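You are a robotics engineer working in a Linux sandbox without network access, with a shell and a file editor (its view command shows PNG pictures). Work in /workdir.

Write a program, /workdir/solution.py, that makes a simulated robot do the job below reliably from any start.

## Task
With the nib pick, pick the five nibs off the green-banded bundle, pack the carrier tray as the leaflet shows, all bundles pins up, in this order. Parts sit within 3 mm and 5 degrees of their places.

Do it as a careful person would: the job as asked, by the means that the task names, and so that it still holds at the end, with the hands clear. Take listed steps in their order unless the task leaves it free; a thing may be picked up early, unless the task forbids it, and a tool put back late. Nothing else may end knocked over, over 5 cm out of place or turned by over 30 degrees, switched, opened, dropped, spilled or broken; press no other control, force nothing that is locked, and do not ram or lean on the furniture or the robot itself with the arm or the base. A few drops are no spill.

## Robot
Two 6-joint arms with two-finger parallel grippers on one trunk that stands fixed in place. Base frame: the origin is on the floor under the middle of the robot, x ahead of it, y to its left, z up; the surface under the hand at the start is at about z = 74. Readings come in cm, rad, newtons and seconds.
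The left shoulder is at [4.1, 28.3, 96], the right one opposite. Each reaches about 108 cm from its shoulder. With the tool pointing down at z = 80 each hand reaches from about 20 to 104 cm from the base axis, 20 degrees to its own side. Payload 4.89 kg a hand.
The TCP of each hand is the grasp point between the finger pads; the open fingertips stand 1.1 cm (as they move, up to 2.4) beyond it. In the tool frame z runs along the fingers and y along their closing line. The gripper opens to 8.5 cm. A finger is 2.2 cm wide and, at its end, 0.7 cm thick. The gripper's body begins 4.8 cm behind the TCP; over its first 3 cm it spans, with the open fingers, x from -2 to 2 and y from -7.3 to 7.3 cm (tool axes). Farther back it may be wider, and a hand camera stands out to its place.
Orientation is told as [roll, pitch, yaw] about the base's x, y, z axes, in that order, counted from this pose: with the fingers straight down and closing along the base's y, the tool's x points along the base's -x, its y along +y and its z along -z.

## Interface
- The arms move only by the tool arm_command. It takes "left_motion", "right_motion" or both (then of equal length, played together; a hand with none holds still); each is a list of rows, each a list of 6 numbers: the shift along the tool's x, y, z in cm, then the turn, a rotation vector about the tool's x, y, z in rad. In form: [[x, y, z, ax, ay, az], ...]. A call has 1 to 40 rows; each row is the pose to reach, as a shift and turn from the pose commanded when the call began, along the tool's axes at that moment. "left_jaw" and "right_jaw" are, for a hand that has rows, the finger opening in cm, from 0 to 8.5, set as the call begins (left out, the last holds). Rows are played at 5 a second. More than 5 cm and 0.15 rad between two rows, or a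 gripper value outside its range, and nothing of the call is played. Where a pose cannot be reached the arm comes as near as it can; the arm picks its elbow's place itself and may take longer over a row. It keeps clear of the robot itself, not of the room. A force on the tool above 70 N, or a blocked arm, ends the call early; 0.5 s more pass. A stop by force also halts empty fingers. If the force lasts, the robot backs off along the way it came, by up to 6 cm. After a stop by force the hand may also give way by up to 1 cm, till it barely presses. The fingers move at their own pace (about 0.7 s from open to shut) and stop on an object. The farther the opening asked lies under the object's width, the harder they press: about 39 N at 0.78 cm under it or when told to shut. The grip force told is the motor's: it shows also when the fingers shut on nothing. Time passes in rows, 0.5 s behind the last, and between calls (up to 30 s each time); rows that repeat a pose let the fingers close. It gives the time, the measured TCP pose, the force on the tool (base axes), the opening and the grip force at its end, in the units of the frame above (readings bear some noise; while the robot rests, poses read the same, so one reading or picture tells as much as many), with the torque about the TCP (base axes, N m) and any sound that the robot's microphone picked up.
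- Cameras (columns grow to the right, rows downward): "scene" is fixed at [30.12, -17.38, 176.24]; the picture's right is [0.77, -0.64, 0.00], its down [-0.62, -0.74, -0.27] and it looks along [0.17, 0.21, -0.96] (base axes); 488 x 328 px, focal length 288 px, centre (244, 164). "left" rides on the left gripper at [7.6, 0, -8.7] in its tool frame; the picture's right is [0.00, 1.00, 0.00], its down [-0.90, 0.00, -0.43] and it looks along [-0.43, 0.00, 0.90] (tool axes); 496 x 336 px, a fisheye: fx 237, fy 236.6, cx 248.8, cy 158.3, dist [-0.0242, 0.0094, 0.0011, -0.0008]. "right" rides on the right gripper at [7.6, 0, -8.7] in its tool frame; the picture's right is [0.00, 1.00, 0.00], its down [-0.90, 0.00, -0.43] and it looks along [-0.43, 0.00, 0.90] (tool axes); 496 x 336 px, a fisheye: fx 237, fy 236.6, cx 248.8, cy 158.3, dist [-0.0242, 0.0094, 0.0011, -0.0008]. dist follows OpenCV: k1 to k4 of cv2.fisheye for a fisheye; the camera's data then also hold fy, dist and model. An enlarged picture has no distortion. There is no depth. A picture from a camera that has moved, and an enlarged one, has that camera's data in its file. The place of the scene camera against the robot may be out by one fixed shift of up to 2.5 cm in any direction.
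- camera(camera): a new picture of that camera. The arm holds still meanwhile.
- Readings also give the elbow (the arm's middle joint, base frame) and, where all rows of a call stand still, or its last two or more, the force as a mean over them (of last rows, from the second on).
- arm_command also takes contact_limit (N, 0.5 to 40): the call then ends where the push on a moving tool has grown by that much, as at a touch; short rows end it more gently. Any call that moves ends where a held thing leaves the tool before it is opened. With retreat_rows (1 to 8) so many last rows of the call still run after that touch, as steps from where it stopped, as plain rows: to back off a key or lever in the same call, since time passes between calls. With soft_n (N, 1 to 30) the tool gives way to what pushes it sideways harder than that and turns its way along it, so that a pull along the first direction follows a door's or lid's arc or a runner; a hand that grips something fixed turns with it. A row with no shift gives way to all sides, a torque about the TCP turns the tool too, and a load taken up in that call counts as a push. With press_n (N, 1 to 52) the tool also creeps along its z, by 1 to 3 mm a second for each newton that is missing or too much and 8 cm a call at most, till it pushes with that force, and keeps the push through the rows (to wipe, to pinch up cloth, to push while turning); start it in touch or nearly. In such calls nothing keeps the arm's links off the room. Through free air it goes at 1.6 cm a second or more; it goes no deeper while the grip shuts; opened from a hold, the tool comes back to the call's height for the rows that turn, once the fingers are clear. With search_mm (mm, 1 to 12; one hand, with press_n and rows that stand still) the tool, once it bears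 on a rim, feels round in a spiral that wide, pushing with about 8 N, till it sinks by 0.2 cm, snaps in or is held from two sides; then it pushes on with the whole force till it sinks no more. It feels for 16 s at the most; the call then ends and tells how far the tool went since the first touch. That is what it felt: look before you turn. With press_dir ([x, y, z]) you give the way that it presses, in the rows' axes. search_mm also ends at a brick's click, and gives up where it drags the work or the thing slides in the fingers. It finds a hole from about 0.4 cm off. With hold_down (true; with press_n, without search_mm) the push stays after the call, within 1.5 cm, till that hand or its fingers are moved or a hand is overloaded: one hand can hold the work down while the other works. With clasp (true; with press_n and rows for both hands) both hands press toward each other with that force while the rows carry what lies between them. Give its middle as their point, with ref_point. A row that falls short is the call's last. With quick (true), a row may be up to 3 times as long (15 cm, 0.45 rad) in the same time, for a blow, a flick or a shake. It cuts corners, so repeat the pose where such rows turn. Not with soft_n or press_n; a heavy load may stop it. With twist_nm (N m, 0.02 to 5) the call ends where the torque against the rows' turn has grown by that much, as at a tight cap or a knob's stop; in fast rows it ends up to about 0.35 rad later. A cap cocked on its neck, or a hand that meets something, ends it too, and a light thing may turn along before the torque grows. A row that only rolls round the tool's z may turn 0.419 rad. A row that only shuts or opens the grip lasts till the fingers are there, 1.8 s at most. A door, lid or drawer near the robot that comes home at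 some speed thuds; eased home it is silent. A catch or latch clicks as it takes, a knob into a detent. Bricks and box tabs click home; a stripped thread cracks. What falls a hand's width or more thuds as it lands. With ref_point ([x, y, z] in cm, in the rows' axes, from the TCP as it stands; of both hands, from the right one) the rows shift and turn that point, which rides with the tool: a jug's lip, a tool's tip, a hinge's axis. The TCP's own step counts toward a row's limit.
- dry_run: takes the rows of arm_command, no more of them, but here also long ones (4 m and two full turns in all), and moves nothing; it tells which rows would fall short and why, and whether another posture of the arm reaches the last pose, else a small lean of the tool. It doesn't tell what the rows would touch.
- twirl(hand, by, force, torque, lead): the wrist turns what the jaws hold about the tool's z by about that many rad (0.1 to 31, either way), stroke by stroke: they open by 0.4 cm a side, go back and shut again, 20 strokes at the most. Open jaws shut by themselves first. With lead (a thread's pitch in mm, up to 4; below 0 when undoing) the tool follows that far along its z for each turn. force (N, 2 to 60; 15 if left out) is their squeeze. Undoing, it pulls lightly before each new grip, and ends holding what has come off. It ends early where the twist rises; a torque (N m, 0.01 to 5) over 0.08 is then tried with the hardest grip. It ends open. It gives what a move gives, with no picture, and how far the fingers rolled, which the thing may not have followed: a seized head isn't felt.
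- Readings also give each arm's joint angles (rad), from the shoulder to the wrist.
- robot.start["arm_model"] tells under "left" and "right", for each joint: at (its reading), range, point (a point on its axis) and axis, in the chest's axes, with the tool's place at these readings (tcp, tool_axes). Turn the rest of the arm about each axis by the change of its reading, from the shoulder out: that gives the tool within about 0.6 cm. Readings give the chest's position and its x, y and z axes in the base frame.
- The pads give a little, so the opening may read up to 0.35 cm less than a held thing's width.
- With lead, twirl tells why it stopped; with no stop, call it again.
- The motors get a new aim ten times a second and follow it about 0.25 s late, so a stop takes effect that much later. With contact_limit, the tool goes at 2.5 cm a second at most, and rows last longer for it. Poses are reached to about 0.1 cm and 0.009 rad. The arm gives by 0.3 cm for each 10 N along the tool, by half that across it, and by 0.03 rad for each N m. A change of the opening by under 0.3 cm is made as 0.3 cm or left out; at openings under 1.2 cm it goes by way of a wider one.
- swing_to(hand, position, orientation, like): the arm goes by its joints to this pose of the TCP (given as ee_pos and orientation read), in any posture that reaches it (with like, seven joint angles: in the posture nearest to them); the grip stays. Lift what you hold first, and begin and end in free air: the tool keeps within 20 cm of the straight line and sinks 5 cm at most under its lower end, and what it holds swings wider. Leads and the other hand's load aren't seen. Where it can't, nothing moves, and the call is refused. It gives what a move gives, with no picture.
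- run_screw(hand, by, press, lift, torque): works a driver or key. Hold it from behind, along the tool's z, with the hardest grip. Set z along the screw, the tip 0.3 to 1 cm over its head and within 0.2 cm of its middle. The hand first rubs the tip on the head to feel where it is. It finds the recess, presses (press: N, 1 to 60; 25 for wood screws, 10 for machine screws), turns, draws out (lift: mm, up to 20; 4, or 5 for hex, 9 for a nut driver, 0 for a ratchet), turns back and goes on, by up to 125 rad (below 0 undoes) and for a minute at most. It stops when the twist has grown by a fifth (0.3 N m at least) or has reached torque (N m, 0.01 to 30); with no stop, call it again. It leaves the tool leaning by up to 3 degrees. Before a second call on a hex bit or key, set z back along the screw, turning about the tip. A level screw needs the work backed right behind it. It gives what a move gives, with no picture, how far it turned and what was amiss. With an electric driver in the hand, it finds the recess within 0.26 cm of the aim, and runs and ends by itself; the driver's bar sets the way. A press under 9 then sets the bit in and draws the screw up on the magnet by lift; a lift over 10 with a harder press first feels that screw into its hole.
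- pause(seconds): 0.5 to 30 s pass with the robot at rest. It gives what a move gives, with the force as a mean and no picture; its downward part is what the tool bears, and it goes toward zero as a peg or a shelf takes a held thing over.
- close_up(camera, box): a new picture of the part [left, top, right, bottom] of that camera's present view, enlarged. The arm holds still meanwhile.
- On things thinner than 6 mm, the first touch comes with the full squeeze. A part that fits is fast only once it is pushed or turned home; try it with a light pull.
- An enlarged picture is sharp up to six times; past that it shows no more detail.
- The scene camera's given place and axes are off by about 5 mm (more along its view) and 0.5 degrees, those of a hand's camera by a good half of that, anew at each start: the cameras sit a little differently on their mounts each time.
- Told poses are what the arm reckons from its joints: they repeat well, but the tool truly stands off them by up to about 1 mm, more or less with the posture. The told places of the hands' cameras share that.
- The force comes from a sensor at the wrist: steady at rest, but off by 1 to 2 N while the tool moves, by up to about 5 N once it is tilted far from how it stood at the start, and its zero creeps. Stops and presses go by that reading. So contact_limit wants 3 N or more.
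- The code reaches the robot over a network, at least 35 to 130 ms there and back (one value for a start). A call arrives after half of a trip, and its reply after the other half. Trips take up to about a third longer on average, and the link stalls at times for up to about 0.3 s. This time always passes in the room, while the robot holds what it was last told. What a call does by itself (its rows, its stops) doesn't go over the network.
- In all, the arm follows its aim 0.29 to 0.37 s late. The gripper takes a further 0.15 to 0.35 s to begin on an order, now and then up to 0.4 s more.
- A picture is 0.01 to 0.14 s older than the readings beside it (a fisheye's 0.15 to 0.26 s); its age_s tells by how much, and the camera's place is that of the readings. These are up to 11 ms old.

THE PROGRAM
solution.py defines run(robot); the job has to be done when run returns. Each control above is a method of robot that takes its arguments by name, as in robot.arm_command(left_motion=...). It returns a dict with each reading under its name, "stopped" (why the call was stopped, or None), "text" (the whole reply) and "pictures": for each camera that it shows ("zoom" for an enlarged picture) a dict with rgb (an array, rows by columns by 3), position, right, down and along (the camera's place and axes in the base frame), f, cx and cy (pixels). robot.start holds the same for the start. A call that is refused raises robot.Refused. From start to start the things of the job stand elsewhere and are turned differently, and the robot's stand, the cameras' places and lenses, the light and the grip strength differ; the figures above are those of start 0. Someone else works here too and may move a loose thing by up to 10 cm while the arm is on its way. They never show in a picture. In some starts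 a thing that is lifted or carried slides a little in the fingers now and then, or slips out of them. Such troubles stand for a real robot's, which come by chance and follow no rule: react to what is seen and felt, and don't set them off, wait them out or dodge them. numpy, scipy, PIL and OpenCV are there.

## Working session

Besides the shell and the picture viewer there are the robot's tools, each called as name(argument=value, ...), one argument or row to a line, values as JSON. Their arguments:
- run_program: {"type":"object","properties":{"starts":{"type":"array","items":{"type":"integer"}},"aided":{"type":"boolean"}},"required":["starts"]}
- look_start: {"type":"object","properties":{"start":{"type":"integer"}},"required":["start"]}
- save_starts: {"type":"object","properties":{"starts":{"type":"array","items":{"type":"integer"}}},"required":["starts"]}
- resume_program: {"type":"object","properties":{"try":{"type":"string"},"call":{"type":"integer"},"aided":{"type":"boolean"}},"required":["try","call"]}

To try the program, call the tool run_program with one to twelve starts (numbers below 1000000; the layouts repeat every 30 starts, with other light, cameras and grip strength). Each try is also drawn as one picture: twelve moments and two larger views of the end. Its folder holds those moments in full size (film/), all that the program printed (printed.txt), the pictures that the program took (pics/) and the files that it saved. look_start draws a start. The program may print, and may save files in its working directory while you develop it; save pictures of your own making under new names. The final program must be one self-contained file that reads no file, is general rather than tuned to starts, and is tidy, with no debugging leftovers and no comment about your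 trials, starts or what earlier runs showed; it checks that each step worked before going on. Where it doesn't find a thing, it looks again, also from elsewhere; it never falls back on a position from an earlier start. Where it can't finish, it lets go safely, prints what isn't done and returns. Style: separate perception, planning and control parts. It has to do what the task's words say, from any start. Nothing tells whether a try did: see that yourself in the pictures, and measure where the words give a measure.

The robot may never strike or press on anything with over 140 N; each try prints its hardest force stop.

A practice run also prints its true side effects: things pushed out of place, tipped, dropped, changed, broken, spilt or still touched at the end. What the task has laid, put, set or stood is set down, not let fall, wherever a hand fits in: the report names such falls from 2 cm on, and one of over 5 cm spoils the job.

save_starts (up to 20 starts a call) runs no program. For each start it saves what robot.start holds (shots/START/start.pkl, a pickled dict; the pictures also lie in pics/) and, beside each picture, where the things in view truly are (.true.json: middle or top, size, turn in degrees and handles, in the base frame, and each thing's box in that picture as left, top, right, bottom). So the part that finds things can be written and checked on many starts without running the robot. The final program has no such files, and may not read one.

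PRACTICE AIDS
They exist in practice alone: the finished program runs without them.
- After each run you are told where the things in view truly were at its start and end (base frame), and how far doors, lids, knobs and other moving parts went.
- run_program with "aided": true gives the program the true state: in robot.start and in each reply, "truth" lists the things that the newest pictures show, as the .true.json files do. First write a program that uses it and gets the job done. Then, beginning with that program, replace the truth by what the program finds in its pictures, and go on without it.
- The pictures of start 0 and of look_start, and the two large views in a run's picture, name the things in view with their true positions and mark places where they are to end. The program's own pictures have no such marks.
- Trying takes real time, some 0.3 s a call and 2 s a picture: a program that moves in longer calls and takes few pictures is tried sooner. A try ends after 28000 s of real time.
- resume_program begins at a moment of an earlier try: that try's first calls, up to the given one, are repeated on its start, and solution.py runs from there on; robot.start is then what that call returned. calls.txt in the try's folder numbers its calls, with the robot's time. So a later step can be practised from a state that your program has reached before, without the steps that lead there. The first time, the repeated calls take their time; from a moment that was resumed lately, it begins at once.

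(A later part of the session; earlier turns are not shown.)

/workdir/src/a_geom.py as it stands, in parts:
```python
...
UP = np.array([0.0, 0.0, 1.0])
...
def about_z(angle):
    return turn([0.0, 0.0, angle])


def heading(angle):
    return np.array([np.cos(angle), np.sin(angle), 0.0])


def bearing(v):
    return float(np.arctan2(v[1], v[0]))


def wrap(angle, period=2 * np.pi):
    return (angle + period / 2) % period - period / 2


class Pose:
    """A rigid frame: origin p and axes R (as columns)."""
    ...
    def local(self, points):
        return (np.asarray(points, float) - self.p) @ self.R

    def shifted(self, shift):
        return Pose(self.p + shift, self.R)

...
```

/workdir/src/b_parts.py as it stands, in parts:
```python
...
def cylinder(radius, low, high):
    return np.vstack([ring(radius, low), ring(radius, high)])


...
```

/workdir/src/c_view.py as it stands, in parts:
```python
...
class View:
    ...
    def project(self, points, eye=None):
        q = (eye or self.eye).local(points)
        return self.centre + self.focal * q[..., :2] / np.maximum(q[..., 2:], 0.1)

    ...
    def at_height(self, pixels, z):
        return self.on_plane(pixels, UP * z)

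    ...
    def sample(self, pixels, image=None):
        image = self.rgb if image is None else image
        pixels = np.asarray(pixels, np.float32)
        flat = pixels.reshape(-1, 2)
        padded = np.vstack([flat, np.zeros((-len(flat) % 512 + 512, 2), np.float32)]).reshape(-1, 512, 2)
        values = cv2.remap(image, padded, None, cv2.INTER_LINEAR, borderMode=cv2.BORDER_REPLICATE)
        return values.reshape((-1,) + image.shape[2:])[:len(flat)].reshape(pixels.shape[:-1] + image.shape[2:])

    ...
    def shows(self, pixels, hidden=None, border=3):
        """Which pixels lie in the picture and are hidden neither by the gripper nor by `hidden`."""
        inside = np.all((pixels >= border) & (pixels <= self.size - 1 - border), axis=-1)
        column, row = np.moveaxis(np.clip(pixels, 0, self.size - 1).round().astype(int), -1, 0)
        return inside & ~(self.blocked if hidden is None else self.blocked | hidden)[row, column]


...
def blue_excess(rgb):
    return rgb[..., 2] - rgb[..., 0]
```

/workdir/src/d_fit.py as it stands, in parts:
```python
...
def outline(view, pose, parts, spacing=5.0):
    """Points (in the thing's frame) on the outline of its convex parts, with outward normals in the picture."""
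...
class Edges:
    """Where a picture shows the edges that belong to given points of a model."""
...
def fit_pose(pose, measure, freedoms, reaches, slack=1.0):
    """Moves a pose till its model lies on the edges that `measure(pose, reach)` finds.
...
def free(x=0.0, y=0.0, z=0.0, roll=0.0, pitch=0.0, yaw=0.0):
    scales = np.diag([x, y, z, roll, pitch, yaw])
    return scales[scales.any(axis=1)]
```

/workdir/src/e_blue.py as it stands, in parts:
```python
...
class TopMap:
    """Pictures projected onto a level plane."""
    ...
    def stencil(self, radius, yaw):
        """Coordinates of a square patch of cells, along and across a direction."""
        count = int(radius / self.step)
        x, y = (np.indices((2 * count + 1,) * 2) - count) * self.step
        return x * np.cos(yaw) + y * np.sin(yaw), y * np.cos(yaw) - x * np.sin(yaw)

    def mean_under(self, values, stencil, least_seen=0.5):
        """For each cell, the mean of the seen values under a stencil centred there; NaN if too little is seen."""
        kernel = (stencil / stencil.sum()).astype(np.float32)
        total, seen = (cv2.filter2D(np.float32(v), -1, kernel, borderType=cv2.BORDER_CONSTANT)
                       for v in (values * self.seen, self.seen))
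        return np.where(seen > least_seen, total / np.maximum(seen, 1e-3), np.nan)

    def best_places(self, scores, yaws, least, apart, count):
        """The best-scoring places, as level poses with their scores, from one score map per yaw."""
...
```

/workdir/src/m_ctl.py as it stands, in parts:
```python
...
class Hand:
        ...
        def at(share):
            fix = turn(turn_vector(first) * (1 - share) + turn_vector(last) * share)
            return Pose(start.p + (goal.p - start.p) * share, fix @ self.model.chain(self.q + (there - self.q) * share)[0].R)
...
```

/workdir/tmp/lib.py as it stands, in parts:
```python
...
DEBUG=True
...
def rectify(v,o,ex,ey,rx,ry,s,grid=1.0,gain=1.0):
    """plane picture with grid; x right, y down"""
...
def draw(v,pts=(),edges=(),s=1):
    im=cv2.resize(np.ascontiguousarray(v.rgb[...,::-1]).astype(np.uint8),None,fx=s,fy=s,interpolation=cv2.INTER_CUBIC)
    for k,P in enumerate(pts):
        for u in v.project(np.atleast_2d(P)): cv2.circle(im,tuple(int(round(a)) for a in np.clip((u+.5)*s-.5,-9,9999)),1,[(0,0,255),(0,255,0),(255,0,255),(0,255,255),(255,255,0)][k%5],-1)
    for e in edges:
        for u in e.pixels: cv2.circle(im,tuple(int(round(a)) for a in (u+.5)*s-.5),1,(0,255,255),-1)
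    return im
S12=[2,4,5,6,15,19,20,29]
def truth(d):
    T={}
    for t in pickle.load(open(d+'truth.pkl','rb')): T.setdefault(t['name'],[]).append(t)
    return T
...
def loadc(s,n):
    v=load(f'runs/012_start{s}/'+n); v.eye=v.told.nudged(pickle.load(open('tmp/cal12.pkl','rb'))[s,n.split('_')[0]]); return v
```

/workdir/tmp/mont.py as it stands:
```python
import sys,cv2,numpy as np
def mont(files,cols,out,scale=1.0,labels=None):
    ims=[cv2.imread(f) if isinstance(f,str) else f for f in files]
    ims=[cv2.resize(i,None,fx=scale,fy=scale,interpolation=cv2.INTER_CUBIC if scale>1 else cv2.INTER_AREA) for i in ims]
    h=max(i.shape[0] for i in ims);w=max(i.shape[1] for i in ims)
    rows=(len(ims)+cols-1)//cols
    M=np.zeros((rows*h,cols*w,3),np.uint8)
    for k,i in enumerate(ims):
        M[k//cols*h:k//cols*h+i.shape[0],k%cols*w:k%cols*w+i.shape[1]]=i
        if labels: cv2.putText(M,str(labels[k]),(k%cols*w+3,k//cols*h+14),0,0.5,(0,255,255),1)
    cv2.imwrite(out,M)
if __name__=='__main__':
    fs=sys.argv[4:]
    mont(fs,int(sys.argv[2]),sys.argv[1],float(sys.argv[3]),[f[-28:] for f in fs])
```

View /workdir/tmp/a.png

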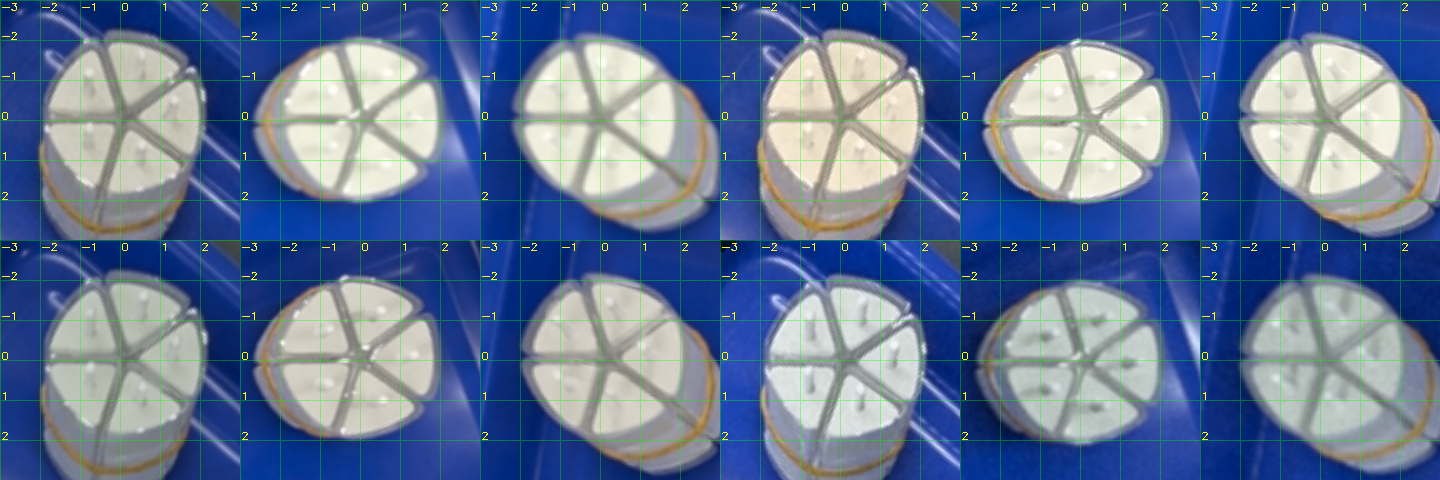

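```bash
cd /workdir && cat >> src/b_parts.py <<'E'

BUNDLE_RADIUS, CAP, BAND, CORE, RIM, PINS, PIN_CIRCLE = 2.05, 0.85, 2.95, 5.6, 6.0, 6.77, 1.14
FIFTH = 2 * np.pi / 5
WEDGE = np.array([[0.3, 0], [1.55, -0.92], [1.72, -0.5], [1.78, 0], [1.72, 0.5], [1.55, 0.92]])
WEDGES = [np.column_stack([WEDGE, np.full(len(WEDGE), CORE)]) @ about_z(k * FIFTH).T for k in range(5)]
E
cat > src/f_bundle.py <<'E'


# ------------------------------------------------------- perception: bundles

class Bundle:
    """A tube bundle; its frame has the origin on the cap end and z toward the pins."""

    def __init__(self, pose, green=False):
        self.pose, self.green = pose, green

    @property
    def middle(self):
        return self.pose([0, 0, BAND])

    @property
    def standing(self):
        return self.pose.R[2, 2] > 0.7


def paleness(rgb):
    return rgb[..., :2].mean(axis=-1)


def band_pixels(rgb, green):
    red, verdant, blue = np.moveaxis(rgb, -1, 0)
    if green:
        return verdant - np.maximum(red, blue) > 12 + 0.1 * verdant
    return (red - blue > 15 + 0.33 * red) & (verdant > 0.55 * red) & (verdant < red)


def wedge_stencil(top, yaw):
    along, across = top.stencil(2.0, yaw)
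    radius, angle = np.hypot(along, across), np.abs(wrap(np.arctan2(across, along), FIFTH))
    seam = radius * np.sin(FIFTH / 2 - angle)
    return np.float32(np.clip(np.minimum(seam - 0.1, 1.87 - radius) / 0.12, 0, 1)), np.float32(radius < 2.0)


def standing_bundles(view, centre, half, floor):
    """Bundles that show their five pale wedges from above. `floor(point)` is the height that they stand at."""
    top = TopMap([view], floor(centre) + CORE, centre, half + 2.0, 0.1)
    image = np.float32(paleness(top.rgb))
    yaws, scores = np.arange(0, FIFTH - 0.01, np.radians(6)), []
    for yaw in yaws:
        wedges, disc = wedge_stencil(top, yaw)
        mean = lambda values, stencil: top.mean_under(values, stencil, 0.6)
        bright, level = mean(image, wedges), mean(image, disc)
        inner = disc * (np.hypot(*top.stencil(2.0, 0.0)) < 1.5)
        seams = (bright - mean(image, inner * (1 - wedges))) / (bright + 20)
        spread = np.sqrt(np.maximum(mean(image ** 2, wedges) - bright ** 2, 0)) / (bright + 20)
        scores.append(np.minimum(seams, (bright - level) / (bright + 20) * 3) - spread)
    found = []
    for pose, score in top.best_places(scores, yaws, 0.02, 3.0, 9):
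        pose.p = view.at_height(view.project(pose.p), floor(pose.p) + CORE) - UP * CORE
        pose, share = fit_wedges(view, pose, free(x=0.3, y=0.3, yaw=0.1), 0.25)
        if DEBUG: found.append((pose, score, share))
    return found


def wedge_edges(view, pose, reach, hidden=None):
    points, normals = map(np.vstack, zip(*(outline(view, pose, [wedge], 3.0) for wedge in WEDGES)))
    return Edges(view, pose, points, normals, paleness(view.rgb), reach, 5, hidden, share=1.0)


def fit_wedges(view, pose, freedoms, doubt, hidden=None):
    scale = view.scale(pose([0, 0, CORE]))
    reaches = [max(2.0, scale * r) for r in (doubt, 0.15, 0.1, 0.1)]
    return fit_pose(pose, lambda p, reach: [wedge_edges(view, p, reach, hidden)], freedoms, reaches, max(0.6, scale / 30))


def lying_pose(view, pixels, floor):
    """The pose of a lying bundle from the pixels of its band, with either end as the pin end."""
    level = view.at_height(pixels, floor + 2.0)
    rays, points = view.rays(pixels), level
    for _ in range(4):
        flat = points[:, :2] - points[:, :2].mean(axis=0)
        across = np.r_[np.linalg.eigh(flat.T @ flat)[1][:, 1], 0]
        along = np.cross(across, UP)
        slant = rays - np.outer(rays @ along, along)
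        low, high = np.percentile(level @ across, [1, 99])
        aside = (level @ across - (low + high) / 2) / np.linalg.norm(slant, axis=1)
        miss, ahead = aside * slant[:, 2], aside * (slant @ across)
        depth = (np.sqrt(np.maximum(2.1 ** 2 - miss ** 2, 0)) + ahead) / np.linalg.norm(slant, axis=1)
        points = level - rays * depth[:, None]
    middle = across * (low + high) / 2 + along * np.median(points @ along) + UP * (floor + 2.0)
    return Pose(middle - along * BAND, np.column_stack([UP, np.cross(along, UP), along])), high - low


def flipped(pose):
    return pose @ Pose([0, 0, 2 * BAND], np.diag([1.0, -1.0, -1.0]))


def skin(view, pose, low, high, radius=2.0, spread=0.6):
    """Colours on the side of a bundle that faces the camera, between two distances from the cap end."""
    facing = bearing(pose.local(view.eye.p))
    points = np.array([heading(facing + a) * radius + UP * z
                       for z in np.linspace(low, high, 5) for a in np.linspace(-spread, spread, 15)])
    pixels = view.project(pose(points))
    return view.sample(pixels)[view.shows(pixels)]


def cap_evidence(view, pose):
    """How much the end at the origin looks like the opaque, bluish cap, and the other like pins."""
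    cap, core = skin(view, pose, 0.15, 0.7), skin(view, pose, 1.1, 2.3)
    if min(len(cap), len(core)) < 20:
        return 0.0, 0.0
    level = np.median(paleness(core))
    tint = np.median(blue_excess(skin(view, pose, 0.42, 0.7))) - np.median(blue_excess(core))
    return tint / level, np.median(paleness(skin(view, pose, 0.08, 0.25))) / level


def lying_bundles(view, floor, green):
    """Bundles whose band runs over them as they lie."""
    band = band_pixels(view.rgb, green) & ~view.blocked
    labels, count = ndimage.label(ndimage.binary_dilation(band, iterations=2))
    found = []
    for label in range(1, count + 1):
        pixels = np.argwhere(band & (labels == label))[:, ::-1]
        if len(pixels) < 15:
            continue
        near = view.at_height(pixels.mean(axis=0), TABLE + 3.5)
        pose, width = lying_pose(view, pixels, floor(near))
        if 3.2 < width < 5.0:
            found.append((pose, width, cap_evidence(view, pose), cap_evidence(view, flipped(pose))))
    return found
E
sed -i 's/^UP = np.array.*/&\nTABLE = 74.0/' src/a_geom.py
cat > tmp/t2.py <<'E'
import sys,time; sys.path.insert(0,'tmp')
from lib import *
for s in S12:
    T=truth(f'runs/012_start{s}/'); B=T['picked tube bundle']+T['green-banded bundle']; C=np.array([b['centre'] for b in B])
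    for n in ('left_near_bin','right_near_bin','left_far_bin','left_near_green'):
        v=loadc(s,n); c=v.at_height(v.centre,76); g='green' in n; t0=time.time()
        fl=lambda p: 74.06+0.3*(not g)
        for p,sc,sh in standing_bundles(v,c,np.array([12,15]),fl):
            k=np.argmin(np.linalg.norm(C[:,:2]-p.p[:2],axis=1)); print(s,n,'S',B[k]['tilt'],(p.p-C[k])[:2].round(2),round(wrap(np.degrees(p.yaw)-B[k]['yaw'],72),1),round(sc,2),round(sh,2))
        for p,w,e1,e2 in lying_bundles(v,fl,g):
            m=p([0,0,3.39]); k=np.argmin(np.linalg.norm(C[:,:2]-m[:2],axis=1)); dy=wrap(np.degrees(bearing(p.R[:,2]))-B[k]['yaw'],360)
            if abs(dy)>90: p=flipped(p); e1,e2=e2,e1; dy=wrap(dy,180)
            if s in(2,29): print(s,n,'L',B[k]['tilt'],p.local(C[k]).round(2)[1:],round(dy,1),round(w,2),np.round(e1,2),np.round(e2,2))
print(time.time()-t0)
E
python3 tmp/t2.py
```

```text
2 left_near_bin S 0 [ 0.15 -0.04] 0.3 0.14 0.51
2 left_near_bin L 90 [-0.07  3.23] 6.7 3.99 [0.08 0.99] [0.01 0.79]
2 left_near_bin L 90 [0.05 3.18] 0.9 3.97 [0.08 1.01] [0.01 0.82]
2 left_near_bin L 90 [0.16 3.25] -0.3 4.11 [0.09 1.02] [0.02 0.62]
2 right_near_bin S 0 [ 0.06 -0.04] -0.6 0.16 0.5
2 right_near_bin S 0 [-0.04  0.06] -0.3 0.16 0.36
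2 right_near_bin L 90 [0.09 3.2 ] 1.9 3.94 [0.08 1.01] [0.01 0.68]
2 right_near_bin L 90 [-0.14  3.28] 1.0 4.11 [0.08 1.02] [0.02 0.68]
2 left_far_bin S 0 [ 0.2  -0.04] 0.1 0.13 0.51
2 left_far_bin L 90 [-0.15  3.24] 7.2 4.23 [0.07 1.02] [0.01 0.71]
2 left_far_bin L 90 [0.18 3.2 ] -0.3 4.2 [0.08 1.02] [0.01 0.75]
2 left_far_bin L 90 [0.2  3.22] -1.8 4.55 [0.08 1.02] [0.01 0.72]
2 left_far_bin L 0 [-0.05  5.04] 56.9 3.78 [0.9  0.42] [-0.15  1.42]
2 left_near_green L 90 [0.04 3.21] 2.0 4.16 [0.08 1.03] [0.   0.87]
4 left_near_bin S 0 [0.14 0.03] -0.3 0.16 0.58
4 right_near_bin S 0 [-0.12 -0.08] -0.6 0.15 0.56
4 right_near_bin S 0 [0.06 0.18] -0.9 0.14 0.34
5 left_near_bin S 0 [ 0.06 -0.06] 0.1 0.14 0.55
5 right_near_bin S 0 [0.09 0.01] 0.4 0.14 0.55
5 right_near_bin S 0 [-0.06  0.01] 0.7 0.13 0.37
6 left_near_bin S 0 [ 0.19 -0.01] 0.2 0.13 0.62
6 right_near_bin S 0 [0.03 0.06] 0.7 0.16 0.36
6 right_near_bin S 0 [0.04 0.05] 0.4 0.15 0.55
6 left_far_bin S 0 [ 0.26 -0.06] 0.3 0.12 0.55
15 left_near_bin S 0 [ 0.2 -0.1] 0.2 0.15 0.49
15 right_near_bin S 0 [-0.01 -0.08] 0.2 0.19 0.57
15 right_near_bin S 0 [0.02 0.09] 0.1 0.18 0.37
15 left_far_bin S 0 [ 0.25 -0.14] 0.2 0.16 0.5
19 left_near_bin S 0 [ 0.15 -0.06] -0.5 0.14 0.62
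19 right_near_bin S 0 [-0.17 -0.1 ] 0.5 0.14 0.55
19 right_near_bin S 0 [-0.11  0.  ] 0.5 0.14 0.37
19 left_near_green S 90 [ 0.05 -0.22] 31.9 0.02 0.31
20 left_near_bin S 0 [0.08 0.01] 0.6 0.14 0.56
20 right_near_bin S 0 [-0.04  0.09] -0.7 0.18 0.39
20 right_near_bin S 0 [-0.07 -0.09] -0.6 0.15 0.55
20 left_far_bin S 0 [ 0.16 -0.09] 0.5 0.15 0.5
29 left_near_bin S 0 [ 0.05 -0.08] -1.2 0.15 0.57
29 left_near_bin L 90 [0.11 3.13] 6.1 3.98 [0.08 0.94] [0.01 0.8 ]
29 left_near_bin L 90 [0.04 3.28] 0.7 3.9 [0.07 1.03] [0.01 0.77]
29 left_near_bin L 90 [-0.12  3.25] -0.9 4.07 [0.07 1.06] [0.01 0.58]
29 right_near_bin S 0 [-0.13 -0.03] -0.6 0.13 0.53
29 right_near_bin S 0 [0.07 0.08] -0.4 0.1 0.32
29 right_near_bin L 90 [-0.    3.29] 1.7 3.93 [0.09 1.08] [0.01 0.65]
29 right_near_bin L 90 [-0.11  3.39] 1.1 4.02 [0.09 0.93] [0.02 0.69]
29 left_far_bin S 0 [ 0.25 -0.17] -1.6 0.14 0.53
29 left_far_bin L 90 [-0.07  3.22] 5.6 3.95 [0.07 0.97] [0.01 0.89]
29 left_far_bin L 90 [0.24 3.23] -0.3 3.97 [0.07 1.02] [0.01 0.69]
29 left_far_bin L 90 [0.07 3.16] -2.2 3.97 [0.07 1.02] [0.02 0.76]
29 left_near_green L 90 [-0.02  3.14] 1.4 4.1 [0.09 1.07] [0.   0.97]
0.7378933429718018
```

```bash
cd /workdir && cat > tmp/t1.py <<'E'
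import sys; sys.path.insert(0,'tmp')
from lib import *
ims=[]
def we(view,pose):
    points, normals = map(np.vstack, zip(*(outline(view, pose, [wedge], 2.0) for wedge in WEDGES)))
    rise=view.project(pose(points+UP*0.4))-view.project(pose(points))
    points=points+np.outer(np.sum(rise*normals,1)<0,UP*0.4)
    return points
for s in (6,20):
    T=truth(f'runs/012_start{s}/')
    for t in T['picked tube bundle']:
        if t['tilt']==0:
            h='left' if t['centre'][1]>T['nib pick'][0]['centre'][1] else 'right'
            v=loadc(s,h+'_near_bin'); a=np.radians(t['yaw']); P=Pose([*t['centre'][:2],74.36],about_z(a))
            im=draw(v,[P(we(v,P))],s=4); c=(v.project(P([0,0,5]))*4).astype(int); ims.append(im[c[1]-200:c[1]+200,c[0]-200:c[0]+200])
mont(ims,3,'tmp/a.png',1)
E
python3 tmp/t1.py 2
```

```text
(no output)
```

View /workdir/tmp/a.png

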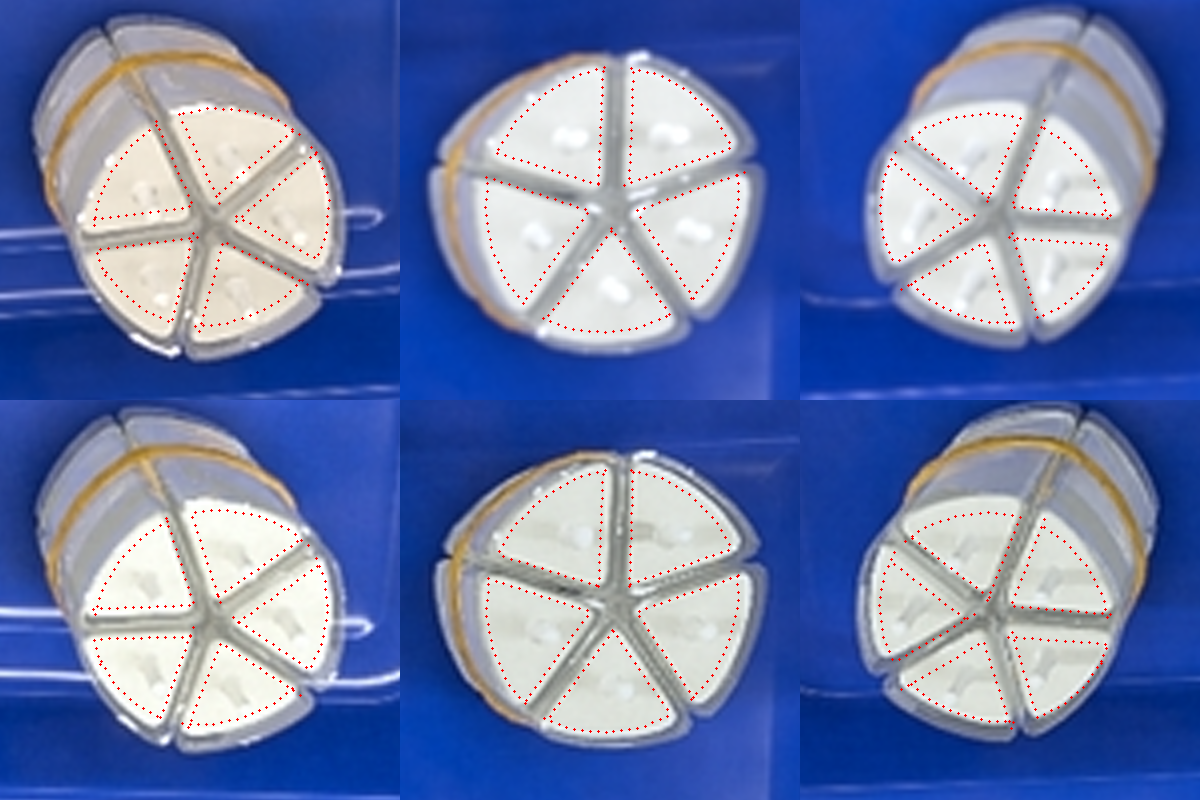

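```bash
cd /workdir && cat > tmp/t1.py <<'E'
import sys; sys.path.insert(0,'tmp')
from lib import *
import lib
def wedges(x):
    z,apex,cx,cy,mx,my,ex=x
    W=np.array([[apex,0],[cx,-cy],[mx,-my],[ex,0],[mx,my],[cx,cy]])
    return [np.column_stack([W,np.full(6,z)])@about_z(k*FIFTH).T for k in range(5)]
D=[]
for s in S12:
    T=truth(f'runs/012_start{s}/')
    for t in T['picked tube bundle']:
        if t['tilt']==0:
            h='left' if t['centre'][1]>T['nib pick'][0]['centre'][1] else 'right'
            D.append((loadc(s,h+'_near_bin'),Pose([*t['centre'][:2],74.36],about_z(np.radians(t['yaw'])))))
x=np.array([5.8,.22,1.6,1.0,1.78,.5,1.85])
for it in range(3):
    lib.WEDGES[:]=wedges(x); A=[];b=[];Q=[];sh=[]
    for v,P in D:
        p,share=fit_wedges(v,P,free(x=.3,y=.3,yaw=.1),.25); sh.append(share)
        r=v.rays(v.project(P([0,0,5.7]))); A+=list(r[:2]/-r[2]); b+=list((p.p-P.p)[:2])
        e=wedge_edges(v,p,2.5); q=p.local(v.at_height(e.pixels,74.36+x[0])); a=wrap(np.arctan2(q[:,1],q[:,0]),FIFTH); rr=np.hypot(q[:,0],q[:,1]); Q.append(np.c_[rr*np.cos(a),np.abs(rr*np.sin(a))])
    A,b=np.array(A),np.array(b); dz=A@b/(A@A); print('dz',dz,'rms',np.std(b-A*dz),np.mean(sh)); x[0]+=dz
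    Q=np.vstack(Q); side=Q[:,0]*np.sin(FIFTH/2)-Q[:,1]*np.cos(FIFTH/2)
    print('seam',[np.median(side[(side<.3)&(Q[:,0]>a)&(Q[:,0]<a+.3)]).round(3) for a in (.4,.7,1.0)],'outer',[np.median(Q[(Q[:,0]>1.55)&(side>.22)&(np.abs(Q[:,1]-y)<.1),0]).round(3) for y in (0,.25,.5,.75,.85)])
E
python3 tmp/t1.py 2
```

```text
dz -0.11479796218714393 rms 0.07912257115821258 0.8241001246160834
seam [np.float64(0.142), np.float64(0.14), np.float64(0.138)] outer [np.float64(1.849), np.float64(1.841), np.float64(1.8), np.float64(1.734), np.float64(1.705)]
dz 4.322440402454193e-05 rms 0.08009817642473803 0.7884407910274666
seam [np.float64(0.143), np.float64(0.14), np.float64(0.139)] outer [np.float64(1.857), np.float64(1.849), np.float64(1.809), np.float64(1.743), np.float64(1.71)]
dz 1.2453353774842872e-05 rms 0.08009588077938168 0.7881494157360912
seam [np.float64(0.143), np.float64(0.14), np.float64(0.139)] outer [np.float64(1.857), np.float64(1.849), np.float64(1.809), np.float64(1.743), np.float64(1.71)]
```

```bash
cd /workdir && python3 - <<'E'
import re
p='src/b_parts.py'; s=open(p).read()
s=s.replace("2.05, 0.85, 2.95, 5.6, 6.0","2.05, 0.85, 2.95, 5.68, 6.0").replace("[[0.3, 0], [1.55, -0.92], [1.72, -0.5], [1.78, 0], [1.72, 0.5], [1.55, 0.92]]","[[0.24, 0], [1.65, -1.02], [1.81, -0.5], [1.86, 0], [1.81, 0.5], [1.65, 1.02]]")
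open(p,'w').write(s)
p='src/f_bundle.py'; s=open(p).read()
s=s.replace('''    found = []
    for pose, score in top.best_places(scores, yaws, 0.02, 3.0, 9):
        pose.p = view.at_height(view.project(pose.p), floor(pose.p) + CORE) - UP * CORE
        pose, share = fit_wedges(view, pose, free(x=0.3, y=0.3, yaw=0.1), 0.25)
        if DEBUG: found.append((pose, score, share))
    return found
''','''    found = []
    for pose, _ in top.best_places(scores, yaws, 0.05, 3.0, 9):
        pose.p = view.at_height(view.project(pose.p), floor(pose.p) + CORE) - UP * CORE
        pose, share = fit_wedges(view, pose, free(x=0.3, y=0.3, yaw=0.1), 0.25)
        if share > 0.45:
            found.append(pose)
    return found
''')
s=s.replace("1.87 - radius","1.92 - radius")
i=s.index('def cap_evidence'); s=s[:i]+'''def cap_likeness(view, pose):
    """How much the end at the origin looks like the opaque, bluish cap."""
    tip, cap, core = skin(view, pose, 0.08, 0.25), skin(view, pose, 0.42, 0.7), skin(view, pose, 1.1, 2.3)
    if min(len(tip), len(cap), len(core)) < 20:
        return None
    level = np.median(paleness(core)) + 1
    tint = (np.median(blue_excess(cap)) - np.median(blue_excess(core))) / level
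    return min(tint, 0.1) + 0.1 * min(np.median(paleness(tip)) / level, 1.0)


def body_edges(view, pose, reach):
    points, normals = outline(view, pose, [cylinder(2.0, 0, RIM)], 3.0)
    useful = points[:, 2] < CORE - 0.4
    return Edges(view, pose, points[useful], normals[useful], paleness(view.rgb), reach, 8, share=0.6)


def lying_bundles(view, floor, green):
    """Bundles whose band runs over them as they lie."""
    band = band_pixels(view.rgb, green) & ~view.blocked
    labels, count = ndimage.label(ndimage.binary_dilation(band, iterations=2))
    found = []
    for label in range(1, count + 1):
        pixels = np.argwhere(band & (labels == label))[:, ::-1]
        if len(pixels) < 15:
            continue
        pose, width = lying_pose(view, pixels, floor(view.at_height(pixels.mean(axis=0), TABLE + 3.5)))
        ends = [cap_likeness(view, p) for p in (pose, flipped(pose))]
        if not 3.2 < width < 5.0 or None in ends:
            continue
        pose = pose if ends[0] > ends[1] else flipped(pose)
        scale = view.scale(pose.p)
        pose, share = fit_pose(pose, lambda p, reach: [body_edges(view, p, reach)], free(y=0.4, z=0.4, roll=0.15),
                               [max(2.0, scale * r) for r in (0.6, 0.35, 0.25)], max(0.8, scale / 9))
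        sides = [np.median(paleness(skin(view, pose, *zone)) if len(skin(view, pose, *zone)) else 0) for zone in ((1, 2.4), (3.5, 5))]
        if DEBUG: print('   ',np.round(ends,3),round(share,2),np.round(sides),round(width,2))
        if share > 0.5 and min(sides) > 0.75 * max(sides):
            found.append(pose)
    return found
'''
open(p,'w').write(s)
E
cat > tmp/t2.py <<'E'
import sys,time; sys.path.insert(0,'tmp')
from lib import *
import lib; lib.DEBUG=len(sys.argv)>1
E=[]
for s in S12:
    T=truth(f'runs/012_start{s}/'); B=T['picked tube bundle']+T['green-banded bundle']; C=np.array([b['centre'] for b in B]); o=[]
    for n in ('left_near_bin','right_near_bin','left_far_bin','right_far_bin','left_near_green','left_far_green'):
        v=loadc(s,n); c=v.at_height(v.centre,76); g='green' in n; t0=time.time()
        fl=lambda p: 74.06+0.3*(not g)
        S=standing_bundles(v,c,np.array([16,16]),fl); L=lying_bundles(v,fl,g); o.append((len(S),len(L)))
        for p in S:
            k=np.argmin(np.linalg.norm(C[:,:2]-p.p[:2],axis=1))
            if B[k]['tilt'] or np.linalg.norm((p.p-C[k])[:2])>.25: print(s,n,'S',B[k]['tilt'],(p.p-C[k])[:2].round(2))
        for p in L:
            m=p([0,0,3.39]); k=np.argmin(np.linalg.norm(C[:,:2]-m[:2],axis=1)); dy=wrap(np.degrees(bearing(p.R[:,2]))-B[k]['yaw'],360)
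            e=np.r_[p.local(C[k])[1:]-[0,3.39],dy]; E.append(e)
            if B[k]['tilt']!=90 or abs(dy)>3 or np.abs(e[:2]).max()>.3: print(s,n,'L',B[k]['tilt'],e.round(2))
    print(s,o)
print(np.median(E,0),np.std(E,0),time.time()-t0)
E
python3 tmp/t2.py
```

```text
2 left_near_bin L 90 [-0.09  0.    3.78]
2 left_far_bin L 90 [-0.08  0.01  4.37]
2 left_far_bin L 90 [ 0.08 -0.04 -3.01]
2 [(1, 3), (2, 2), (1, 3), (1, 2), (0, 1), (0, 1)]
4 left_near_bin L 90 [ 0.03 -0.14  3.7 ]
4 left_near_bin L 90 [ 0.05  0.   -3.36]
4 left_far_bin L 90 [-0.14 -0.75  4.22]
4 left_far_bin L 90 [ 0.24 -0.05 -3.2 ]
4 [(1, 3), (2, 2), (0, 3), (1, 2), (0, 1), (0, 1)]
5 left_near_bin L 90 [-0.09  0.01  3.79]
5 left_far_bin L 90 [-0.06 -0.66  4.13]
5 right_far_bin L 90 [ 0.   -0.35  0.72]
5 [(1, 3), (2, 2), (0, 3), (2, 2), (0, 1), (0, 1)]
6 left_near_bin L 90 [-0.07 -0.02  3.87]
6 left_far_bin L 90 [-0.07  0.02  4.33]
6 [(1, 3), (2, 2), (1, 3), (2, 2), (0, 1), (0, 1)]
15 left_near_bin L 90 [-0.06  0.04  3.62]
15 left_near_bin L 90 [ 0.11 -0.   -3.2 ]
15 left_far_bin L 90 [-0.11  0.07  4.1 ]
15 left_far_bin L 90 [ 0.14 -0.01 -3.28]
15 [(1, 3), (2, 2), (1, 3), (1, 2), (0, 1), (0, 1)]
19 left_near_bin L 90 [-0.07 -0.03  4.18]
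19 left_far_bin L 90 [-0.19  0.06  4.61]
19 [(1, 3), (2, 2), (0, 3), (2, 2), (0, 1), (0, 1)]
20 left_near_bin L 90 [-0.04 -0.01  4.38]
20 left_far_bin L 90 [-0.14  0.04  4.57]
20 [(1, 3), (2, 2), (1, 3), (1, 2), (0, 1), (0, 1)]
29 left_near_bin L 90 [ 0.08 -0.11  3.33]
29 left_near_bin L 90 [-0.16 -0.08 -3.3 ]
29 left_far_bin S 0 [ 0.21 -0.18]
29 left_far_bin L 90 [-0.06 -0.3   3.88]
29 left_far_bin L 90 [ 0.22  0.37 -1.27]
29 left_far_bin L 90 [ 0.03 -0.08 -3.45]
29 right_far_bin S 0 [-0.27 -0.04]
29 left_far_green L 90 [-0.05 -0.34 -0.8 ]
29 [(1, 3), (2, 2), (1, 3), (2, 2), (0, 1), (0, 1)]
[ 0.003 -0.036 -0.217] [0.101 0.134 2.099] 0.7565090656280518
```

```bash
cd /workdir
cat > tmp/t1.py <<'E'
import sys; sys.path.insert(0,'tmp')
from lib import *
ims=[]
for s in (4,):
    T=truth(f'runs/012_start{s}/'); v=loadc(s,'left_near_bin'); B=T['picked tube bundle']; C=np.array([b['centre'] for b in B])
    for p in lying_bundles(v,lambda p:74.36,False):
        m=p([0,0,3.39]); k=np.argmin(np.linalg.norm(C[:,:2]-m[:2],axis=1)); a=heading(np.radians(B[k]['yaw'])); Q=Pose(C[k]-a*3.39,np.column_stack([UP,np.cross(a,UP),a]))
        im=draw(v,[Q(outline(v,Q,[cylinder(2,0,6)],2)[0]),p(outline(v,p,[cylinder(2,0,6)],2)[0])],[body_edges(v,p,4)],s=4); c=(v.project(m)*4).astype(int); ims.append(im[c[1]-200:c[1]+200,c[0]-280:c[0]+280])
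mont(ims,3,'tmp/a.png',1)
E
python3 tmp/t1.py 2
```

```text
    [0.087 0.164] 0.92 [219. 218.] 4.01
    [0.17  0.094] 0.99 [202. 205.] 4.02
    [0.14  0.109] 0.38 [ 74. 203.] 3.94
    [0.078 0.168] 1.0 [209. 207.] 4.07
```

View /workdir/tmp/a.png

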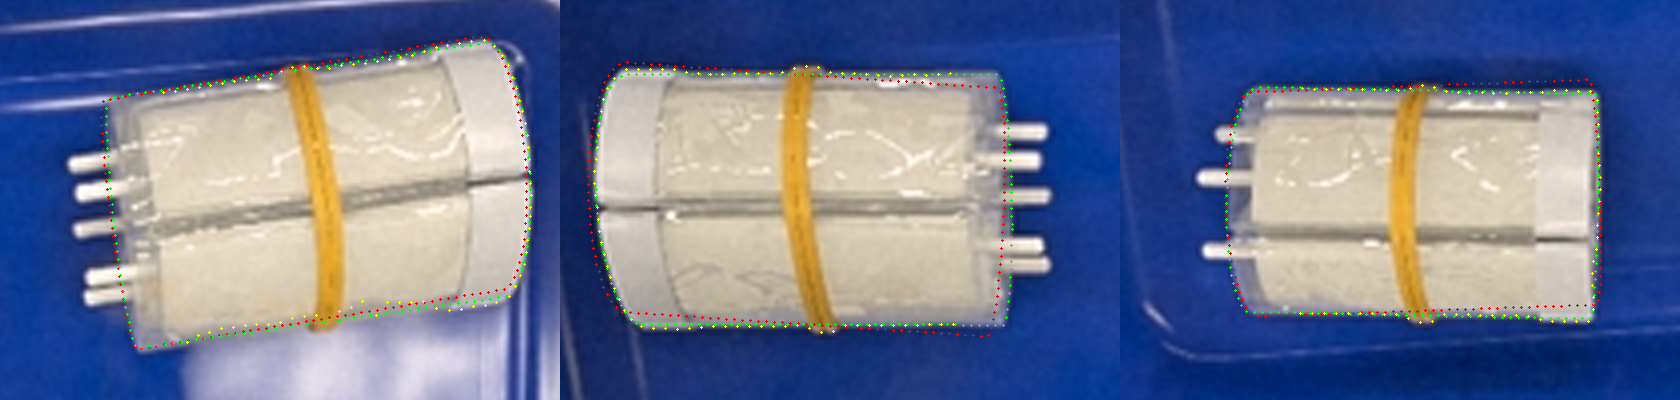

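```bash
cd /workdir && cat > tmp/t1.py <<'E'
import sys; sys.path.insert(0,'tmp')
from lib import *
T=truth('runs/012_start15/'); t=[t for t in T['slotted divider'] if t['tilt']==90][0]; print(t)
v=loadc(15,'left_near_rack'); a=np.radians(t['yaw'])
ims=[rectify(v,[*t['centre'][:2],74.36],heading(a),heading(a-np.pi/2),(-9,9),(-4,4),80,grid=1)]
mont(ims,1,'tmp/a.png',1)
E
python3 tmp/t1.py 2
```

```text
{'name': 'slotted divider', 'centre': [73.5, 14.6, 74.1], 'size': [15.2, 0.3, 3.8], 'yaw': -91.0, 'tilt': 90, 'foot_top_z': [74.0, 74.3]}
```

View /workdir/tmp/a.png

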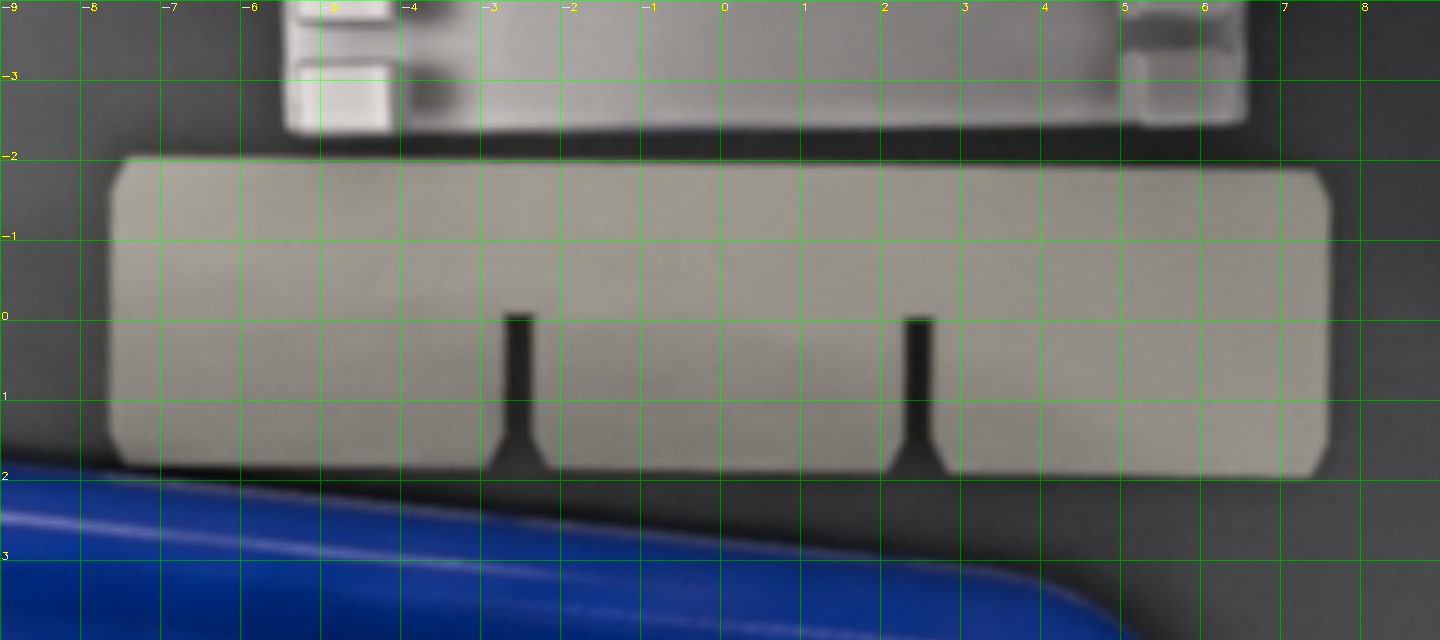

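```bash
cd /workdir && sed -i '/if DEBUG: print/d' src/f_bundle.py
cat >> src/b_parts.py <<'E'

DIVIDER_HALF, DIVIDER_HEIGHT, DIVIDER_THICK, SLOT = 7.6, 3.8, 0.3, 2.5
RACK_FLOOR = 0.4
E
cat > src/g_divider.py <<'E'


# ------------------------------------------------------ perception: dividers

class Divider:
    """A slotted divider; its frame is in its middle, x along it and z toward the mouths of the slots."""

    def __init__(self, pose):
        self.pose = pose

    @property
    def flat(self):
        return abs(self.pose.R[2, 2]) < 0.7

    @property
    def slots_up(self):
        return self.pose.R[2, 2] > 0


def greyness(rgb):
    return rgb.min(axis=-1)


def crest_scores(top, yaw):
    """Per cell, how much it looks like the middle of a divider's upper edge: thin, even, pale, and of that length."""
    size = np.array(top.seen.shape[::-1])
    spin = cv2.getRotationMatrix2D(tuple((size - 1) / 2), -np.degrees(yaw), 1.0)
    level = cv2.warpAffine(np.float32(np.log(greyness(top.rgb) + 10)), spin, tuple(size), borderMode=cv2.BORDER_REPLICATE)
    cells = lambda cm: int(round(cm / top.step))
    def stretch(values, start, end):
        return np.roll(cv2.blur(values, (1, cells(end - start) | 1)), -cells((start + end) / 2), axis=0)
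    one, other = (level - np.roll(level, side * cells(0.4), axis=1) for side in (-1, 1))
    thin = np.clip(np.minimum(np.abs(one), np.abs(other)), 0, 0.15) * (np.maximum(one, other) > 0)
    ends = [stretch(level, *inner) - stretch(level, *outer)
            for inner, outer in (((6.1, 7.1), (7.9, 8.5)), ((-7.1, -6.1), (-8.5, -7.9)))]
    proud = [stretch(np.clip(np.maximum(one, other), 0, 0.3), *zone) for zone in ((6.1, 7.1), (-7.1, -6.1))]
    uneven = stretch(np.abs(level - stretch(level, -2.0, 2.0)), -5.5, 5.5)
    score = stretch(thin, -7.2, 7.2) + np.minimum(np.min(ends + proud, axis=0), 0.3) / 2 - uneven
    return cv2.warpAffine(score, spin, tuple(size), flags=cv2.INTER_LINEAR | cv2.WARP_INVERSE_MAP, borderValue=-1)


def crest_edges(view, pose, reach, hidden=None):
    along = np.r_[np.arange(-7.1, 7.2, 0.2)]
    along = along[np.abs(np.abs(along) - SLOT) > 0.5]
    points = np.array([[x, side * 0.15, 0] for side in (-1, 1) for x in along]
                      + [[side * 7.48, 0, -0.1] for side in (-1, 1) for _ in range(6)])
    outward = np.where(np.abs(points[:, :1]) > 7.3, [1, 0, 0], [0, 1, 0]) * np.sign(points)
    normals = view.project(pose(points + 0.05 * outward)) - view.project(pose(points))
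    normals /= np.linalg.norm(normals, axis=1, keepdims=True) + 1e-9
    return Edges(view, pose, points, normals, greyness(view.rgb), reach, 5, hidden, share=1.0)


def fit_crest(views, crest, freedoms, doubt=0.25):
    """Fits a divider's upper edge, given by a frame in the middle of that edge."""
    measure = lambda p, reach: [crest_edges(v, p, max(2.0, reach / 20 * v.scale(p.p))) for v in views]
    return fit_pose(crest, measure, freedoms, [20 * doubt, 3.0, 2.5], max(1.0, views[0].scale(crest.p) / 20))


def notch_depth(view, crest):
    """How clearly the upper edge is broken where the slots would open."""
    depths = []
    for slot in (-SLOT, SLOT):
        along = np.arange(-0.9, 0.91, 0.06)
        pixels = view.project(crest(np.outer(slot + along, [1, 0, 0])))
        if view.shows(pixels).all():
            level = np.log(view.sample(pixels, greyness(view.rgb)) + 10)
            outer = np.abs(along) > 0.58
            depths.append(np.abs(level - np.polyval(np.polyfit(along[outer], level[outer], 1), along))[~outer].max())
    return depths


def standing_dividers(views, centre, half):
    """Dividers that stand on edge, found in views from different sides."""
    yaws, found = np.radians(np.arange(0, 180, 1.5)), []
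    for base in (TABLE, TABLE + RACK_FLOOR):
        tops = [TopMap([view], base + DIVIDER_HEIGHT, centre, half + 9.0, 0.1) for view in views]
        scores = [np.min([crest_scores(top, yaw) for top in tops], axis=0) for yaw in yaws]
        found += tops[0].best_places(scores, yaws, 0.08, 1.0, 8)
    dividers = []
    for crest, score in sorted(found, key=lambda place: -place[1]):
        if any(np.abs(d.pose.local(crest.p)[1]) < 1.0 and np.abs(d.pose.local(crest.p)[0]) < 9 for d in dividers):
            continue
        crest, share = fit_crest(views, crest, free(x=0.3, y=0.3, z=0.3, yaw=0.03))
        depths = [d for view in views for d in notch_depth(view, crest)]
        divider = Divider(crest.shifted(-UP * DIVIDER_HEIGHT / 2))
        divider.info = (score, share, np.round(depths, 2))
        dividers.append(divider)
    return dividers
E
cat > tmp/t2.py <<'E'
import sys,time; sys.path.insert(0,'tmp')
from lib import *
for s in S12:
    T=truth(f'runs/012_start{s}/'); B=T['slotted divider']; C=np.array([b['centre'] for b in B]); t0=time.time()
    V=[loadc(s,n) for n in ('left_near_rack','left_far_rack')]
    print(s,[(v.eye.p-C.mean(0)).round(0) for v in V])
    for d in standing_dividers(V,C.mean(0),10):
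        k=np.argmin(np.linalg.norm(C[:,:2]-d.pose.p[:2],axis=1)); print('  ',B[k]['tilt'],(d.pose.p-C[k]).round(2),round(wrap(np.degrees(d.pose.yaw)-B[k]['yaw'],180),1),np.round(d.info[:2],2),d.info[2])
print(time.time()-t0)
E
python3 tmp/t2.py
```

```text
2 [array([-10.,   2.,  27.]), array([-22.,   3.,  47.])]
   180 [-0.84  0.32  1.79] -0.1 [0.29 0.93] [0.02 0.01 0.02 0.03]
   180 [ 0.12 -0.06 -0.01] 0.0 [0.29 0.98] [0.04 0.01 0.02 0.02]
   0 [-0.28  0.17  0.85] 0.1 [0.22 0.94] [0.35 0.34 0.38 0.34]
   0 [0.01 0.02 0.33] 0.4 [0.2  0.89] [0.5  0.37 0.32 0.33]
   180 [-1.66 -1.07  3.37] 0.2 [0.16 0.81] [0.03 0.02 0.02 0.02]
   180 [-1.67 -0.94  3.39] 0.2 [0.16 0.81] [0.03 0.02 0.02 0.02]
4 [array([-5.,  0., 29.]), array([ -2., -12.,  47.])]
   180 [ 0.19  0.15 -0.28] -0.3 [0.29 0.83] [0.02 0.02 0.01 0.02]
   180 [ 0.18  0.21 -0.44] -0.3 [0.27 0.82] [0.02 0.02 0.02 0.02]
   0 [-5.72  6.52 -0.37] 3.7 [0.15 0.36] [0.24 0.08 0.21 0.15]
   0 [ 0.06  0.34 -1.52] -0.3 [0.15 0.78] [0.51 0.78 0.79 0.89]
   0 [-7.04  5.53 -0.47] 8.0 [0.14 0.28] [0.15 0.16 0.2  0.1 ]
5 [array([-5., -0., 27.]), array([-17., -12.,  46.])]
   180 [ 0.03 -0.04  0.05] 0.2 [0.3 1. ] [0.01 0.01 0.01 0.01]
   180 [ 0.01 -0.06  0.07] 0.2 [0.26 0.8 ] [0.02 0.01 0.01 0.01]
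   0 [ 0.01 -0.06  0.03] 0.2 [0.19 0.68] [0.79 0.82 0.89 0.75]
   0 [ 0.02 -0.06  0.01] 0.1 [0.16 0.81] [0.63 0.71 0.78 0.72]
6 [array([-10.,   1.,  26.]), array([-24.,  -2.,  46.])]
   180 [-0.27 -0.23  1.03] -0.0 [0.29 0.95] [0.01 0.01 0.01 0.01]
   180 [-0.86 -0.47  1.9 ] 0.0 [0.29 0.9 ] [0.01 0.02 0.01 0.01]
   180 [-0.86 -0.41  1.91] 0.0 [0.29 0.9 ] [0.01 0.01 0.01 0.01]
   0 [ 0.05 -0.09  0.51] -0.1 [0.21 0.92] [0.59 0.43 0.31 0.31]
   180 [-0.89 -0.86  1.96] 0.0 [0.2  0.85] [0.02 0.01 0.01 0.01]
   180 [-0.92 -0.51  2.01] -0.1 [0.19 0.89] [0.01 0.01 0.01 0.01]
   180 [ 1.62 -1.16  3.05] 11.3 [0.14 0.85] [0.06 0.56 0.66 0.61]
   0 [-0.84  0.61  0.1 ] 9.0 [0.14 0.26] [0.33 0.15 0.32 0.05]
15 [array([-5.,  0., 28.]), array([-11.,   8.,  47.])]
   180 [ 0.04 -0.05  0.21] -0.2 [0.29 1.  ] [0.01 0.01 0.01 0.01]
   180 [ 0.05 -0.04  0.17] -0.2 [0.27 0.89] [0.01 0.02 0.01 0.01]
   0 [ 0.06 -0.04  0.13] -0.2 [0.22 0.82] [0.43 0.49 0.38 0.44]
19 [array([-11.,   1.,  26.]), array([-24.,  -6.,  47.])]
   180 [ 1.61 -0.1   3.33] -0.2 [0.29 0.86] [0.01 0.   0.01 0.01]
   180 [-1.67 -1.01  3.12] -0.1 [0.29 0.9 ] [0.01 0.01 0.01 0.01]
   180 [-0.64 -0.53  1.62] -0.2 [0.25 0.93] [0.01 0.01 0.01 0.01]
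   0 [-0.04 -0.14  0.67] -0.2 [0.21 0.75] [0.52 0.55 0.38 0.37]
   180 [1.62 0.66 3.32] -0.2 [0.18 0.81] [0.01 0.01 0.   0.01]
   180 [1.62 0.98 3.3 ] -0.1 [0.15 0.82] [0.01 0.01 0.01 0.01]
   180 [ 1.61 -1.33  3.33] -0.2 [0.14 0.82] [0.02 0.01 0.01 0.01]
   180 [ 0.16 -0.16 -1.86] -2.3 [0.14 0.23] [0.05 0.03 0.45 0.02]
20 [array([-5., -0., 28.]), array([-6.,  8., 46.])]
   180 [ 0.32  0.19 -0.61] 0.3 [0.29 0.93] [0.01 0.01 0.01 0.01]
   180 [ 0.33  0.29 -0.97] 0.3 [0.25 0.85] [0.02 0.02 0.01 0.01]
   0 [0.19 0.41 1.62] 0.0 [0.2  0.93] [1.13 0.51 0.78 0.69]
   0 [ 0.36  0.03 -2.03] 0.4 [0.19 0.81] [0.39 0.5  0.37 0.44]
   0 [-3.5   4.23 -0.2 ] 1.0 [0.14 0.6 ] [0.21 0.12 0.2  0.11]
   0 [-1.11 -0.19  0.45] -10.7 [0.13 0.18] [0.05 0.04 0.05 0.03]
29 [array([-5.,  0., 28.]), array([-9., -4., 46.])]
   180 [ 0.12 -0.   -0.24] -1.2 [0.28 0.91] [0.02 0.03 0.02 0.02]
   180 [ 0.06  0.06 -0.18] -1.0 [0.27 0.72] [0.03 0.02 0.02 0.02]
   180 [ 2.35  0.56 -0.96] 16.7 [0.14 0.21] [0.14 0.03 0.08 0.05]
   180 [ 2.02 -4.08 -0.26] 16.6 [0.13 0.2 ] [0.09 0.06 0.22 0.06]
8.852541446685791
```

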